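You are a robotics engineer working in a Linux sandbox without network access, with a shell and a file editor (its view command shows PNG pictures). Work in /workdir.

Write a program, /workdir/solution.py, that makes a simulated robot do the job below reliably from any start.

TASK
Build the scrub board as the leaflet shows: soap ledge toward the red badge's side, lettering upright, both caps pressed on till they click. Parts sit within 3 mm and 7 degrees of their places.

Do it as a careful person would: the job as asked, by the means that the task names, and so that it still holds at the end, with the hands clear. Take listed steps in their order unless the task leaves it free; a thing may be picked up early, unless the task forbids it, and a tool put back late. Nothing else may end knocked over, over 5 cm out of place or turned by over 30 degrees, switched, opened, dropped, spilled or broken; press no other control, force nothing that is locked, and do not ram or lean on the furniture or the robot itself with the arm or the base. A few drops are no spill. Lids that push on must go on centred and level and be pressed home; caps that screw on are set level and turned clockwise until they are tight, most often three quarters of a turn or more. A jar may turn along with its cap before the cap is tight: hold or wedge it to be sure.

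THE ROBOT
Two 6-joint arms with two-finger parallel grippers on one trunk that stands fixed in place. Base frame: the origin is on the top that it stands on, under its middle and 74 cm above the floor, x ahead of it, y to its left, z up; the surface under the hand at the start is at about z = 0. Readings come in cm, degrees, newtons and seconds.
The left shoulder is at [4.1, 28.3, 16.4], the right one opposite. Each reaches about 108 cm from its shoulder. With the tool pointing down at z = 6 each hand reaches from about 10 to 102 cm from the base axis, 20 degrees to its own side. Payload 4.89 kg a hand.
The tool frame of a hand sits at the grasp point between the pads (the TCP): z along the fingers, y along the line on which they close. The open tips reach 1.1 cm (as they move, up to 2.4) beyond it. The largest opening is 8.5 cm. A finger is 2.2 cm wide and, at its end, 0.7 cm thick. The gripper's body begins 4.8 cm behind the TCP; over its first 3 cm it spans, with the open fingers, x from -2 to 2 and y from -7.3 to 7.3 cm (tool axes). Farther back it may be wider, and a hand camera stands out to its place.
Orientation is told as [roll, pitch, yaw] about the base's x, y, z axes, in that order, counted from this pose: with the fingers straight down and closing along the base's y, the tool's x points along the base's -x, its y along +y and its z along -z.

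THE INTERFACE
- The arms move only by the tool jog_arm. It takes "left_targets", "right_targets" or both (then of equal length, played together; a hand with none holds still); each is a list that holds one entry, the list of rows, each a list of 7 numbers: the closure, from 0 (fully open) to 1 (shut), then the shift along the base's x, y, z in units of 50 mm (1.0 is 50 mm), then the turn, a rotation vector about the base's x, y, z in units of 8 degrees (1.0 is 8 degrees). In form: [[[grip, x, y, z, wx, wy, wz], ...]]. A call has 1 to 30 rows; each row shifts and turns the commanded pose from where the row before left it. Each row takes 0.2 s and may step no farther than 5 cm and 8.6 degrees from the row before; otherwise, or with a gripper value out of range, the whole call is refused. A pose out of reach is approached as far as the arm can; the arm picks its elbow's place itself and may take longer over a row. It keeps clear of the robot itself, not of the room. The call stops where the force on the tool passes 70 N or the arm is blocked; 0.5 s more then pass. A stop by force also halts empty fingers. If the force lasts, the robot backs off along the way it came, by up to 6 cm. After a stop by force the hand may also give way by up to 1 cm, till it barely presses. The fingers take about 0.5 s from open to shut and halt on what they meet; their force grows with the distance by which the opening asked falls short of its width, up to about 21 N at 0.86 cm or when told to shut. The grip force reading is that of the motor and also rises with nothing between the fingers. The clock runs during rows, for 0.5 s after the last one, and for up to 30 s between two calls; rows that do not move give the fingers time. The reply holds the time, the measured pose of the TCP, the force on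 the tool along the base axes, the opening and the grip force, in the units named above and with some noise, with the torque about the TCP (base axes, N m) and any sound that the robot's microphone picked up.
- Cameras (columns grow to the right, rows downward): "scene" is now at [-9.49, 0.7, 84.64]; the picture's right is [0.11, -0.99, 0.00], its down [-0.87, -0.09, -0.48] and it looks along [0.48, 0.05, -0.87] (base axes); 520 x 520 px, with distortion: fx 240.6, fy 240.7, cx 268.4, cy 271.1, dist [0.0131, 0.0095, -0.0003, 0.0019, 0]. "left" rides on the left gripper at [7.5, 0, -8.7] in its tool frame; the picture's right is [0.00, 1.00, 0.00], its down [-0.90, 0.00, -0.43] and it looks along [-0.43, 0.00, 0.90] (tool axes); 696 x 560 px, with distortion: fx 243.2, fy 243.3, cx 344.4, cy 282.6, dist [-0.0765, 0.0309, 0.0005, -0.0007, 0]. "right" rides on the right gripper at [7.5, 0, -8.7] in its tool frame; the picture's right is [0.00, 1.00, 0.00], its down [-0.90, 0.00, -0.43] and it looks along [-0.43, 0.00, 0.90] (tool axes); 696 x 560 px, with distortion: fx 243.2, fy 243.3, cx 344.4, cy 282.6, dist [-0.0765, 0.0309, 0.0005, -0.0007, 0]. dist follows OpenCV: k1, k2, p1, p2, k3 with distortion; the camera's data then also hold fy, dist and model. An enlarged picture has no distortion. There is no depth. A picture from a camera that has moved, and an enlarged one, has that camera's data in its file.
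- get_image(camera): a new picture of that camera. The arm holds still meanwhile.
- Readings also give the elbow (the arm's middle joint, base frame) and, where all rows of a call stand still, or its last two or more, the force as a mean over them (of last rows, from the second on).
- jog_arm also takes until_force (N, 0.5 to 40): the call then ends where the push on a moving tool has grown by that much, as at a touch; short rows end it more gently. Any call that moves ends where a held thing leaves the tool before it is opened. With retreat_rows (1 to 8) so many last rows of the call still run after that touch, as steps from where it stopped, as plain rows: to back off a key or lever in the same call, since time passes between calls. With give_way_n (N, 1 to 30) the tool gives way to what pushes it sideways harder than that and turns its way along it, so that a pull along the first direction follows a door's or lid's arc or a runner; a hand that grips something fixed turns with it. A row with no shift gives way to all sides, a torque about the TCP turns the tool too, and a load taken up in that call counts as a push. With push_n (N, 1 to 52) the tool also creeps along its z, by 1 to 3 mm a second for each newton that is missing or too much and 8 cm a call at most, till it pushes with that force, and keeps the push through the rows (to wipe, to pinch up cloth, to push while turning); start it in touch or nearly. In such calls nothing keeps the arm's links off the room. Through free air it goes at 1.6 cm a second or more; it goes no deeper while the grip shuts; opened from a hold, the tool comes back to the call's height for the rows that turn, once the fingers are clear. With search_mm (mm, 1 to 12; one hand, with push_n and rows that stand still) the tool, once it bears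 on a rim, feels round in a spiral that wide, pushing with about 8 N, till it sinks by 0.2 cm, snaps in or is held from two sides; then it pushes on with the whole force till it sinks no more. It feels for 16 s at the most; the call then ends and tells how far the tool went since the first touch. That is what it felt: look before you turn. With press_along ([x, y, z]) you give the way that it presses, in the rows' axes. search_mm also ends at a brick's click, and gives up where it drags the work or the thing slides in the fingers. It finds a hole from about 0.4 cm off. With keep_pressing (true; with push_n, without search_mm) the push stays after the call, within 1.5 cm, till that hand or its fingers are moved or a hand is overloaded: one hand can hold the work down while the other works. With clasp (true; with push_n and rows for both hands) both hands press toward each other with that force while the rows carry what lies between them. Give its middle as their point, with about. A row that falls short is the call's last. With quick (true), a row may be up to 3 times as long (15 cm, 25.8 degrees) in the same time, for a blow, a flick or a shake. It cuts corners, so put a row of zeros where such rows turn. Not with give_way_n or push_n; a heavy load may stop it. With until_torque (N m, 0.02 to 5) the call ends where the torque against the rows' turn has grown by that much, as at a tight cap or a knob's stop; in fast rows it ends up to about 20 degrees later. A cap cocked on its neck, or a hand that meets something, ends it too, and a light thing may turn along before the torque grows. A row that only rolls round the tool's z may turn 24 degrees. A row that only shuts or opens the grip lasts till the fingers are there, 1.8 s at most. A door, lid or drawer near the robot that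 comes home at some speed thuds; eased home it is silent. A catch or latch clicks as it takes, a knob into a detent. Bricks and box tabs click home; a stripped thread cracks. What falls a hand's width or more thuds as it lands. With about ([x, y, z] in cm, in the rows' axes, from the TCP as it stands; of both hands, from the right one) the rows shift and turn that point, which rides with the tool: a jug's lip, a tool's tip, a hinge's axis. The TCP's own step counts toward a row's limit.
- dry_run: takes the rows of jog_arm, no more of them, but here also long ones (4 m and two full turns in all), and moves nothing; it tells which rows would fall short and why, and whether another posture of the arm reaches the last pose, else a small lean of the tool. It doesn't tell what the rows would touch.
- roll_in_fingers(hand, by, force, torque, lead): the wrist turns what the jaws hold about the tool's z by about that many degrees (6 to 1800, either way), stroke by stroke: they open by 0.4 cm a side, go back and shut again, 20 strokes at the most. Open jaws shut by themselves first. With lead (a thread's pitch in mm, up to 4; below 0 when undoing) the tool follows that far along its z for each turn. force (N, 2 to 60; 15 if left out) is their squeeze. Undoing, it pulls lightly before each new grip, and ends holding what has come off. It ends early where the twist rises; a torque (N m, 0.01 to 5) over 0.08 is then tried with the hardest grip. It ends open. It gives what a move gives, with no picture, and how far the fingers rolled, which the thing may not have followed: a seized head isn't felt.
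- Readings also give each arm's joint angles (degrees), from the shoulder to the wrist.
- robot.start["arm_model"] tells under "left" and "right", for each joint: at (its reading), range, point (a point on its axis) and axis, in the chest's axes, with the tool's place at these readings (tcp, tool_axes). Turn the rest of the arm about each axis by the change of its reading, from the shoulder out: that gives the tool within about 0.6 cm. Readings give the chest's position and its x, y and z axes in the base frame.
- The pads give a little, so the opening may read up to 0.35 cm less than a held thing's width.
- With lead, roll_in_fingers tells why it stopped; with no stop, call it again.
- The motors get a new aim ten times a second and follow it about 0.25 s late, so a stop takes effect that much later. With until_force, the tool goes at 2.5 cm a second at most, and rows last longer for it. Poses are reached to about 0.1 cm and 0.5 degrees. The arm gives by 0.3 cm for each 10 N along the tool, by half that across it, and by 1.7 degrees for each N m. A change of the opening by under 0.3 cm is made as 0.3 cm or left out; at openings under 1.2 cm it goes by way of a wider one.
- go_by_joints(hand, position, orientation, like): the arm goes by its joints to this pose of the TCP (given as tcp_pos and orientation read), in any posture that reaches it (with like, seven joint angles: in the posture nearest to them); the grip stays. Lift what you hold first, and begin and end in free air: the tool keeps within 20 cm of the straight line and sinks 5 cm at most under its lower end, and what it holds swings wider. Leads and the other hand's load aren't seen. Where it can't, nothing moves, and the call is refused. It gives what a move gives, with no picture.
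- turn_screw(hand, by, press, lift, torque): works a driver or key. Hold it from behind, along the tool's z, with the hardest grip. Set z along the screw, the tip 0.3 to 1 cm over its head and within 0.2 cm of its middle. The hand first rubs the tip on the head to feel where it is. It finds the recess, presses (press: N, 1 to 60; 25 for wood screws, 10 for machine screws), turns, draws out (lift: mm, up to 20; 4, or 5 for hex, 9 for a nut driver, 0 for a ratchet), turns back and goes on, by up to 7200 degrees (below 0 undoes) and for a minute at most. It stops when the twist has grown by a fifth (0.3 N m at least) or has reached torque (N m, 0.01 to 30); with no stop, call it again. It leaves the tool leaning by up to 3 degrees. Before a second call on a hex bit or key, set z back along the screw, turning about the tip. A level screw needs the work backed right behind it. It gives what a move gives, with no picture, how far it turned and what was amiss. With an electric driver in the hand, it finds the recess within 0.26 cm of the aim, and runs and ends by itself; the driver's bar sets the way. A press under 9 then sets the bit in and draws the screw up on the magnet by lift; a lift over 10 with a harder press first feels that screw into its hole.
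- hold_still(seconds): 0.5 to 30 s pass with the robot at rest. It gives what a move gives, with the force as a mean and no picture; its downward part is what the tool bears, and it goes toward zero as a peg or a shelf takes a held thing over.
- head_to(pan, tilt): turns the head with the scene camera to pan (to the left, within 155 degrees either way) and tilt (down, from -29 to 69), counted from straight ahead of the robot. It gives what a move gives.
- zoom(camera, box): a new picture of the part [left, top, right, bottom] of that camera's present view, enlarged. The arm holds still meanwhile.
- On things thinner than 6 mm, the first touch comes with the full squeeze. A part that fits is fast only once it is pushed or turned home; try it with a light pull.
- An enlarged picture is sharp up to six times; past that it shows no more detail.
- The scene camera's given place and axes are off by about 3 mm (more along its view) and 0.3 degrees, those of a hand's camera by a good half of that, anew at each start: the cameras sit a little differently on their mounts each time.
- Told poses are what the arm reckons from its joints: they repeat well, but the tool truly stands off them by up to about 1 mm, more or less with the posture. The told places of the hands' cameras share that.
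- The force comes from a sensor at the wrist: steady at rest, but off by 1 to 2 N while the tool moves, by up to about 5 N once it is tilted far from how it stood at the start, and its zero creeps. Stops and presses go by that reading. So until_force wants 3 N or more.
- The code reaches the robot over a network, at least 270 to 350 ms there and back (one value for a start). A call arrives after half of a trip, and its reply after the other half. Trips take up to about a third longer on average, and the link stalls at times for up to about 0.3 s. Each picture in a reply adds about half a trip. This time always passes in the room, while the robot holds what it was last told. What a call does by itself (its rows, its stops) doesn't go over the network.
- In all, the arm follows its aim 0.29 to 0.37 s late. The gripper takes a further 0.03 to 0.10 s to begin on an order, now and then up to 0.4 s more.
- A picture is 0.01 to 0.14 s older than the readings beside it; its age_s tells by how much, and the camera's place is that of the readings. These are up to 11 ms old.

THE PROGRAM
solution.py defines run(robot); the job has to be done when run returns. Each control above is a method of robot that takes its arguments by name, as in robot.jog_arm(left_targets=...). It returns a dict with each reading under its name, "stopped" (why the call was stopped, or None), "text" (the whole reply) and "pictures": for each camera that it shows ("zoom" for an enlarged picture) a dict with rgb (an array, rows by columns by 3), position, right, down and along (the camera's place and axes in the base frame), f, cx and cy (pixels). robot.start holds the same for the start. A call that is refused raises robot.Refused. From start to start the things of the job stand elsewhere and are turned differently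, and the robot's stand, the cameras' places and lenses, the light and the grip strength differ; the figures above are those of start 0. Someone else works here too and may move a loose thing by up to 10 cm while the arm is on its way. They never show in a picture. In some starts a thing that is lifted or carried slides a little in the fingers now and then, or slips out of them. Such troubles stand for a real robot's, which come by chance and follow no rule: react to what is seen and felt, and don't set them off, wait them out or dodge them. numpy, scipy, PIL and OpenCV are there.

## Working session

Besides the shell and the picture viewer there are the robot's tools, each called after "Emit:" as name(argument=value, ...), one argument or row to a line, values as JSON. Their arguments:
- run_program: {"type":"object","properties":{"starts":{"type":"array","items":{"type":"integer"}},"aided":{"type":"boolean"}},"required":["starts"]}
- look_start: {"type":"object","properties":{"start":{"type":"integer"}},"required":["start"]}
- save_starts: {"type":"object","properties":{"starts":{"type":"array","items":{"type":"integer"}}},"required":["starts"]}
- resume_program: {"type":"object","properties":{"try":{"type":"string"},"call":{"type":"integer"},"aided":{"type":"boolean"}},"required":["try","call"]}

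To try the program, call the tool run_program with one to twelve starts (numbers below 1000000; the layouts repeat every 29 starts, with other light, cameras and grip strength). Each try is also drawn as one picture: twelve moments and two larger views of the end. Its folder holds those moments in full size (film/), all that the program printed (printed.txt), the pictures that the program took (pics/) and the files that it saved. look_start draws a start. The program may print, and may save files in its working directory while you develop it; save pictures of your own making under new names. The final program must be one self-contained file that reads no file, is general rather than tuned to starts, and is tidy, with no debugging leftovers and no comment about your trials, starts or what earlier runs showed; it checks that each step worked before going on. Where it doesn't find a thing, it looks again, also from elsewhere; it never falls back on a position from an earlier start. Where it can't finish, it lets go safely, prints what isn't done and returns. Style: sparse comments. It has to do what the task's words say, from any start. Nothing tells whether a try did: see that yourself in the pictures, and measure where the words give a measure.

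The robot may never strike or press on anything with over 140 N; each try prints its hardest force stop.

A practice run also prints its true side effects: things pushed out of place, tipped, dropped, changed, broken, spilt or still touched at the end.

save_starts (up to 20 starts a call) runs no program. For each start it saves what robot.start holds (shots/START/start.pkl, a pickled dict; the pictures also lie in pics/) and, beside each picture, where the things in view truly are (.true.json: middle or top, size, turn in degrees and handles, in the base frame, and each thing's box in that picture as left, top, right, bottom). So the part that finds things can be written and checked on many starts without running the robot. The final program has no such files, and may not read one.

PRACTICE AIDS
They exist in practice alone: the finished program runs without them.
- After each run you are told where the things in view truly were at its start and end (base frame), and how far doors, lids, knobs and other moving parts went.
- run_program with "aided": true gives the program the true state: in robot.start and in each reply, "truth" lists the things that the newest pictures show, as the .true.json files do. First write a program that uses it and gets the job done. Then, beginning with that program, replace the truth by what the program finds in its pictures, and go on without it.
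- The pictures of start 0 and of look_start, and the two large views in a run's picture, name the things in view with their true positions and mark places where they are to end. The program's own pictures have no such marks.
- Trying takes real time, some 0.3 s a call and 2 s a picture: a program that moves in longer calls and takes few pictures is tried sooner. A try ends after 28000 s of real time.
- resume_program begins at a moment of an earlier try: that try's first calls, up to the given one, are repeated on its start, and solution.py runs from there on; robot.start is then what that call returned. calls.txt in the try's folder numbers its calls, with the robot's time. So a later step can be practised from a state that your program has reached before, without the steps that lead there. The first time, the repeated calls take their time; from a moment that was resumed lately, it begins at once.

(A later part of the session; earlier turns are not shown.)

View /workdir/tmp/a.png

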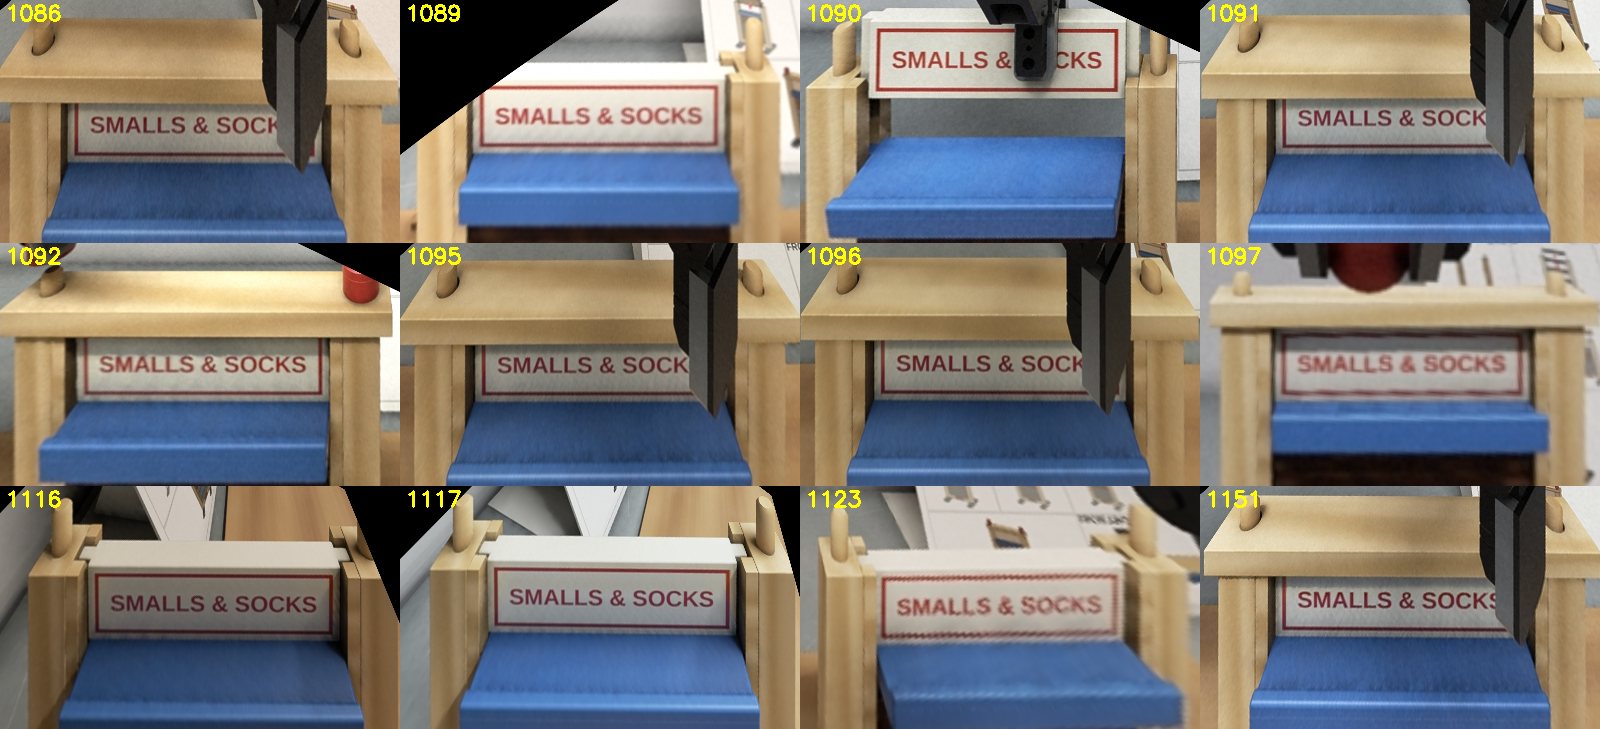

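Emit:
run_program(
  starts=[1098,1099,1100,1101,1102],
)

```text
start 1098: the program ran to its end; ended at 1368 s after 554 calls; force stops 0; side effects: none; picture: runs/052_start1098/film.png
truly, at the start (base frame, cm): scrub board frame middle [46.8, 5.1, 13.6], turned 2.0 degrees; zinc slat middle [19.8, 29.5, 1.0], turned -90.0 degrees; zinc slat middle [31.9, -19.2, 1.9], turned -90.0 degrees; zinc slat middle [28.8, 34.7, 1.9], turned -91.0 degrees; zinc slat middle [26.3, -19.2, 1.9], turned -90.0 degrees; wooden slat middle [31.7, 25.2, 1.9], turned -90.0 degrees; wooden slat middle [37.5, -19.2, 1.9], turned -90.0 degrees; wooden slat middle [42.5, 25.2, 1.9], turned -90.0 degrees; soap ledge middle [45.4, -19.2, 1.9], turned -90.0 degrees; head panel middle [53.6, 22.6, 0.6], turned 84.0 degrees; crown rail middle [15.7, -3.8, 0.7], turned 67.0 degrees; dowel cap middle [31.5, 6.0, 2.0], turned -90.0 degrees; dowel cap middle [31.5, 0.0, 2.0], turned -90.0 degrees; filter board middle [60.0, -2.0, 68.5], turned -90.0 degrees; scrap tray middle [60.0, 20.5, 70.4], turned -90.0 degrees; scrubber parts board middle [37.1, 3.0, 0.9], turned -90.0 degrees
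truly, at the end (base frame, cm): scrub board frame middle [46.4, 5.6, 13.6], turned 6.0 degrees; zinc slat middle [46.2, 5.5, 9.1], turned 6.0 degrees; zinc slat middle [46.0, 5.5, 5.1], turned -174.0 degrees; zinc slat middle [46.3, 5.5, 11.1], turned -174.0 degrees; zinc slat middle [46.1, 5.5, 7.1], turned -174.0 degrees; wooden slat middle [46.7, 5.6, 17.0], turned 6.0 degrees; wooden slat middle [46.5, 5.6, 13.1], turned -174.0 degrees; wooden slat middle [46.5, 5.5, 15.1], turned 6.0 degrees; soap ledge middle [46.9, 4.5, 19.0], turned 6.0 degrees; head panel middle [46.9, 5.7, 21.6], turned -174.0 degrees; crown rail middle [47.0, 5.6, 24.8], turned -174.0 degrees; dowel cap middle [38.0, 4.7, 27.0], turned -84.0 degrees; dowel cap middle [56.2, 6.6, 26.2], turned -119.0 degrees; folded orange t-shirt middle [35.1, 64.0, 3.1], turned -89.0 degrees; scrub board leaflet middle [63.1, -33.5, 13.3], turned -90.0 degrees; folded orange t-shirt middle [36.1, 64.4, 1.0], turned -91.0 degrees
Step 3: the zinc slipped out.
Step 10: the grip on the rail failed.
The scrub board is built.

start 1099: the program ran to its end; ended at 921 s after 377 calls; force stops 0; side effects: none; picture: runs/052_start1099/film.png
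truly, at the start (base frame, cm): scrub board frame middle [37.1, 3.0, 14.0], turned -90.0 degrees; zinc slat middle [26.1, 26.6, 1.9], turned 98.0 degrees; zinc slat middle [31.9, -19.2, 1.9], turned -90.0 degrees; zinc slat middle [37.1, 25.2, 1.9], turned -90.0 degrees; zinc slat middle [26.3, -19.2, 1.9], turned -90.0 degrees; wooden slat middle [31.7, 25.2, 1.9], turned -90.0 degrees; wooden slat middle [37.5, -19.2, 1.9], turned -90.0 degrees; wooden slat middle [42.7, 29.8, 1.9], turned -105.0 degrees; soap ledge middle [45.4, -19.2, 1.9], turned -90.0 degrees; head panel middle [54.3, 28.5, 0.6], turned -96.0 degrees; crown rail middle [26.1, 3.0, 1.6], turned -90.0 degrees; dowel cap middle [31.5, 6.0, 2.0], turned -90.0 degrees; dowel cap middle [49.7, -8.5, 2.0], turned -167.0 degrees; filter board middle [60.0, -2.0, 68.5], turned -90.0 degrees; scrap tray middle [60.0, 20.5, 70.4], turned -90.0 degrees; scrubber parts board middle [37.1, 3.0, 0.9], turned -90.0 degrees
truly, at the end (base frame, cm): scrub board frame middle [37.1, 3.0, 14.0], turned -90.0 degrees; zinc slat middle [37.1, 3.0, 11.5], turned 90.0 degrees; zinc slat middle [37.1, 3.1, 9.5], turned -90.0 degrees; zinc slat middle [37.1, 2.9, 5.5], turned 90.0 degrees; zinc slat middle [37.1, 3.1, 7.5], turned -90.0 degrees; wooden slat middle [37.1, 3.0, 17.5], turned -90.0 degrees; wooden slat middle [37.1, 3.0, 15.5], turned -90.0 degrees; wooden slat middle [37.1, 3.0, 13.5], turned 90.0 degrees; soap ledge middle [36.0, 3.0, 19.4], turned -90.0 degrees; head panel middle [37.1, 3.0, 22.1], turned 90.0 degrees; crown rail middle [37.1, 3.0, 25.2], turned -90.0 degrees; dowel cap middle [37.1, -6.1, 27.0], turned -90.0 degrees; dowel cap middle [37.1, 12.2, 27.0], turned -136.0 degrees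; folded orange t-shirt middle [35.1, 64.0, 3.1], turned -89.0 degrees; folded orange t-shirt middle [36.1, 64.4, 1.0], turned -91.0 degrees; scrub board leaflet middle [63.7, -27.5, 13.3], turned -89.0 degrees
The scrub board is built.

start 1100: the program ran to its end; ended at 937 s after 389 calls; force stops 0; side effects: none; picture: runs/052_start1100/film.png
truly, at the start (base frame, cm): scrub board frame middle [37.1, 3.0, 14.0], turned -90.0 degrees; zinc slat middle [16.9, 31.5, 1.0], turned -125.0 degrees; zinc slat middle [31.9, -19.2, 1.9], turned -90.0 degrees; zinc slat middle [37.1, 25.2, 1.9], turned -90.0 degrees; zinc slat middle [26.3, -19.2, 1.9], turned -90.0 degrees; wooden slat middle [30.5, 32.2, 1.9], turned 74.0 degrees; wooden slat middle [37.5, -19.2, 1.9], turned -90.0 degrees; wooden slat middle [41.2, 29.9, 1.9], turned 95.0 degrees; soap ledge middle [45.4, -19.2, 1.9], turned -90.0 degrees; head panel middle [46.6, 5.7, 3.1], turned -93.0 degrees; crown rail middle [16.1, -6.9, 1.2], turned -50.0 degrees; dowel cap middle [31.5, 6.0, 2.0], turned -90.0 degrees; dowel cap middle [31.5, 0.0, 2.0], turned -90.0 degrees; scrub board leaflet middle [64.4, -30.0, 13.3], turned -90.0 degrees; filter board middle [60.0, -2.0, 68.5], turned -90.0 degrees; scrubber parts board middle [37.1, 3.0, 0.9], turned -90.0 degrees
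truly, at the end (base frame, cm): scrub board frame middle [37.1, 3.0, 14.0], turned -90.0 degrees; zinc slat middle [37.2, 3.0, 11.5], turned -90.0 degrees; zinc slat middle [37.1, 3.0, 5.5], turned -90.0 degrees; zinc slat middle [37.1, 3.0, 7.5], turned -90.0 degrees; zinc slat middle [37.1, 3.1, 9.5], turned -90.0 degrees; wooden slat middle [37.1, 3.0, 17.5], turned -90.0 degrees; wooden slat middle [37.1, 3.1, 15.5], turned -90.0 degrees; wooden slat middle [37.1, 3.0, 13.5], turned 90.0 degrees; soap ledge middle [35.9, 3.0, 19.4], turned -90.0 degrees; head panel middle [37.1, 3.0, 22.1], turned -90.0 degrees; crown rail middle [37.1, 3.0, 25.2], turned -90.0 degrees; dowel cap middle [37.1, 12.1, 27.0], turned -89.0 degrees; dowel cap middle [37.1, -6.2, 27.0], turned -90.0 degrees; scrub board leaflet middle [64.4, -30.0, 13.3], turned -90.0 degrees; black peg middle [60.7, 59.0, 0.8], turned -82.0 degrees
The scrub board is built.

start 1101: the program ran to its end; ended at 1086 s after 457 calls; force stops 0; side effects: none; picture: runs/052_start1101/film.png
truly, at the start (base frame, cm): scrub board frame middle [37.1, 3.0, 14.0], turned -90.0 degrees; zinc slat middle [25.8, 30.4, 1.9], turned 66.0 degrees; zinc slat middle [31.9, -19.2, 1.9], turned -90.0 degrees; zinc slat middle [37.1, 25.2, 1.9], turned -90.0 degrees; zinc slat middle [26.3, -19.2, 1.9], turned -90.0 degrees; wooden slat middle [31.7, 25.2, 1.9], turned -90.0 degrees; wooden slat middle [37.5, -19.2, 1.9], turned -90.0 degrees; wooden slat middle [42.7, 27.5, 1.9], turned -96.0 degrees; soap ledge middle [45.4, -19.2, 1.9], turned -90.0 degrees; head panel middle [48.1, 25.2, 3.1], turned -90.0 degrees; crown rail middle [18.2, -4.9, 0.7], turned -83.0 degrees; dowel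 cap middle [27.3, 3.8, 2.0], turned -92.0 degrees; dowel cap middle [47.9, 3.5, 2.0], turned 3.0 degrees; scrub board leaflet middle [64.0, -27.7, 13.3], turned -90.0 degrees; scrubber parts board middle [37.1, 3.0, 0.9], turned -90.0 degrees
truly, at the end (base frame, cm): scrub board frame middle [37.1, 3.0, 14.0], turned -90.0 degrees; zinc slat middle [37.0, 3.0, 11.5], turned 90.0 degrees; zinc slat middle [37.1, 3.0, 9.5], turned -90.0 degrees; zinc slat middle [37.1, 3.0, 5.5], turned -90.0 degrees; zinc slat middle [37.1, 3.0, 7.5], turned -90.0 degrees; wooden slat middle [37.1, 3.0, 15.5], turned -90.0 degrees; wooden slat middle [37.1, 3.1, 13.5], turned -90.0 degrees; wooden slat middle [37.1, 3.0, 17.5], turned 90.0 degrees; soap ledge middle [35.9, 3.0, 19.4], turned -90.0 degrees; head panel middle [37.1, 2.9, 22.1], turned -90.0 degrees; crown rail middle [37.1, 3.1, 25.2], turned -90.0 degrees; dowel cap middle [37.1, 12.2, 27.0], turned -167.0 degrees; dowel cap middle [37.1, -6.1, 27.0], turned 159.0 degrees; folded orange t-shirt middle [35.1, 64.0, 3.1], turned -89.0 degrees; folded orange t-shirt middle [36.1, 64.4, 1.0], turned -91.0 degrees; scrub board leaflet middle [64.0, -27.7, 13.3], turned -90.0 degrees
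Step 11: the grip on the cap failed.
The scrub board is built.

start 1102: the program ran to its end; ended at 1075 s after 441 calls; force stops 0; side effects: none; picture: runs/052_start1102/film.png
truly, at the start (base frame, cm): scrub board frame middle [37.1, 3.0, 14.0], turned -90.0 degrees; zinc slat middle [17.3, 17.4, 1.0], turned -92.0 degrees; zinc slat middle [31.9, -19.2, 1.9], turned -90.0 degrees; zinc slat middle [37.1, 25.2, 1.9], turned -90.0 degrees; zinc slat middle [26.3, -19.2, 1.9], turned -90.0 degrees; wooden slat middle [31.0, 30.8, 1.9], turned 63.0 degrees; wooden slat middle [37.5, -19.2, 1.9], turned -90.0 degrees; wooden slat middle [42.5, 25.2, 1.9], turned -90.0 degrees; soap ledge middle [45.4, -19.2, 1.9], turned -90.0 degrees; head panel middle [48.1, 25.2, 3.1], turned -90.0 degrees; crown rail middle [19.4, -1.3, 1.3], turned -44.0 degrees; dowel cap middle [45.9, 2.4, 2.0], turned -104.0 degrees; dowel cap middle [52.0, 4.7, 1.4], turned 43.0 degrees; scrubber parts board middle [37.1, 3.0, 0.9], turned -90.0 degrees; black peg middle [60.7, 59.0, 0.8], turned -82.0 degrees; teal peg middle [60.7, 65.5, 0.8], turned -96.0 degrees
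truly, at the end (base frame, cm): scrub board frame middle [37.1, 3.0, 14.0], turned -90.0 degrees; zinc slat middle [37.1, 3.0, 9.5], turned -90.0 degrees; zinc slat middle [37.1, 3.0, 5.5], turned -90.0 degrees; zinc slat middle [37.1, 3.0, 11.5], turned -90.0 degrees; zinc slat middle [37.1, 2.9, 7.5], turned -90.0 degrees; wooden slat middle [37.1, 3.0, 13.5], turned -90.0 degrees; wooden slat middle [37.1, 2.9, 15.5], turned -90.0 degrees; wooden slat middle [37.1, 3.0, 17.5], turned -90.0 degrees; soap ledge middle [35.9, 3.0, 19.4], turned -90.0 degrees; head panel middle [37.1, 2.9, 22.1], turned -90.0 degrees; crown rail middle [37.2, 3.0, 25.2], turned -90.0 degrees; dowel cap middle [37.1, -6.2, 27.0], turned -105.0 degrees; dowel cap middle [37.1, 12.1, 27.0], turned 7.0 degrees; folded orange t-shirt middle [35.1, 64.0, 3.1], turned -89.0 degrees; scrub board leaflet middle [63.3, -32.9, 13.3], turned -92.0 degrees; folded orange t-shirt middle [36.1, 64.4, 1.0], turned -91.0 degrees
Step 2: the grip on the zinc failed.
The scrub board is built.
```

```bash
cd /workdir && python3 dev/faces.py 052 && cat runs/05[012]_start*/printed.txt | sed 's/^Step [0-9]*: //' | sort | uniq -c; echo "tries with a slip: $(grep -l slipped runs/05[012]_start*/printed.txt | wc -l)"
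cmp solution.py tmp/final_5.py && cmp solution.py runs/052_start1102/solution.py && cmp solution.py runs/050_start1074/solution.py && echo "same file in all runs"
echo "--- file access / leftovers:"; grep -nE "\bopen\(|pickle|truth|np\.load|imread|imwrite|DEV|LOG|sleep" solution.py; echo "--- prints:"; grep -n "print(" solution.py; echo "--- comments:"; grep -n "#" solution.py | grep -v -- "-----"; pgrep -af "dev/" | grep -v pgrep
```

```text
     29 The scrub board is built.
      1 the cap slipped out.
      1 the grip on the cap failed.
      1 the grip on the rail failed.
      1 the grip on the wood failed.
      4 the grip on the zinc failed.
      2 the ledge is no longer where it was.
      3 the ledge slipped out.
      1 the rail is no longer where it was.
      1 the rail slipped out.
      1 the wood is no longer where it was.
      4 the wood slipped out.
      1 the zinc had to be raked out.
      1 the zinc is no longer where it was.
     11 the zinc slipped out.
tries with a slip: 9
same file in all runs
--- file access / leftovers:
--- prints:
1919:                print(f'Step {self.done + 1}: {setback}.')
1934:        print(f'At the end: {setback}.')
1936:    print('Not done: ' + ', '.join(missing) if missing else 'The scrub board is built.')
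--- comments:
123:LONGEST_REACH = 66.5  # of the wrist: keeps the elbow high, and the hand able to rise straight to the height of travel
362:# The leaflet's steps, with each part's seat in the frame. The badge is on the frame's -y side.
748:# For each way that a long part can lie: its width and half height on the chart, and its rolls about its length.
756:PROPS = ((0, 0), (-6, 0), (6, 0), (-12, 0), (12, 0), (0, 1.3), (0, 2.4))  # tilt, lift
799:    rises = 0, np.abs(thing.T[2, 1:3]) @ np.ptp(thing.shape.bounds, axis=0)[1:] / 2  # its middle and its top
950:CLEARANCES = ((0, 0.7, 2.0), (3, 0.25, 1.3), (8, 0.05, 0.9))  # cost, margin round the hand, play in the fingers
951:ROOMS = ((0, 9), (30, 5), (70, 2.5))  # cost, free room round a part that is set down
953:               key=lambda move: math.hypot(*move / (1, 1, 6)))[1:]  # x, y, yaw
954:RAKES = ((1.6, 0), (0.9, 0), (0.5, 0), (0, 0.15), (0, 0.45), (0, 0.8))  # depth behind a part, share across its top
956:WAY_IN = ((-0.25, -ENTRY_GAP, 5), (-0.25, 0.7, 5), (0.08, 0.7, 5), (0.12, 0.9, 0), (0, 1.2, 0))  # out, depth, slant
1467:# Where the hands look round from: x, y toward the arm's own side, yaw.
1471:MOST_SETBACKS = 20  # in one step
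445 bash /dev/fd/3
16311 bash /dev/fd/3
16312 bash /dev/fd/3
```

View /workdir/tmp/a.png

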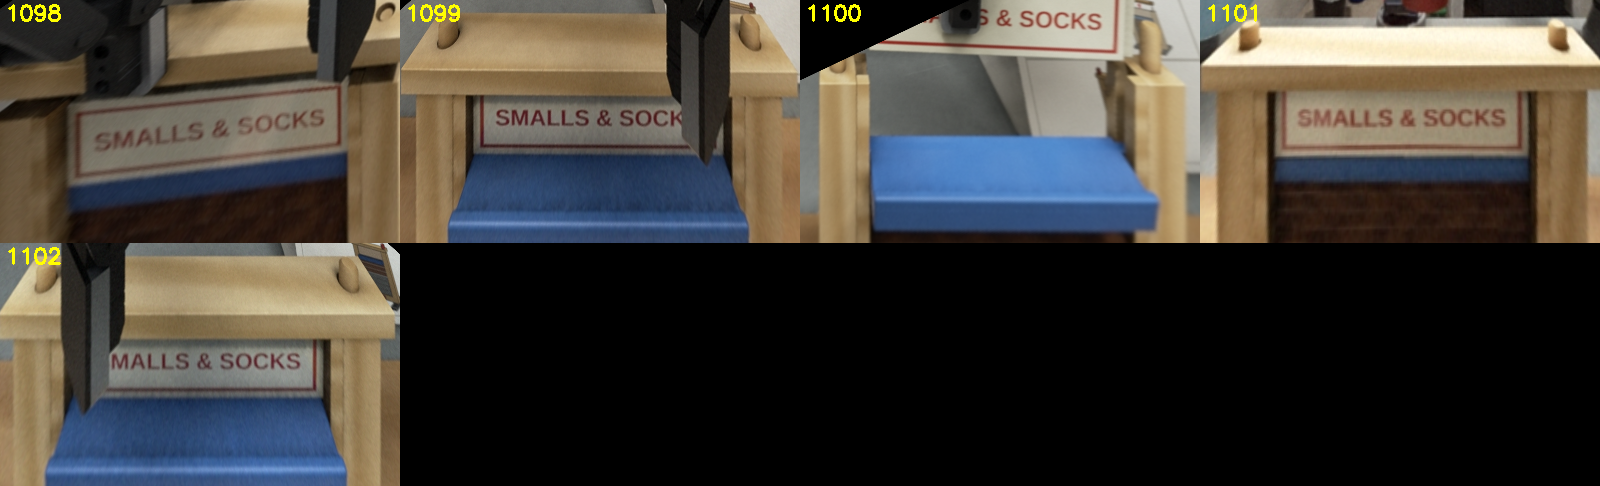

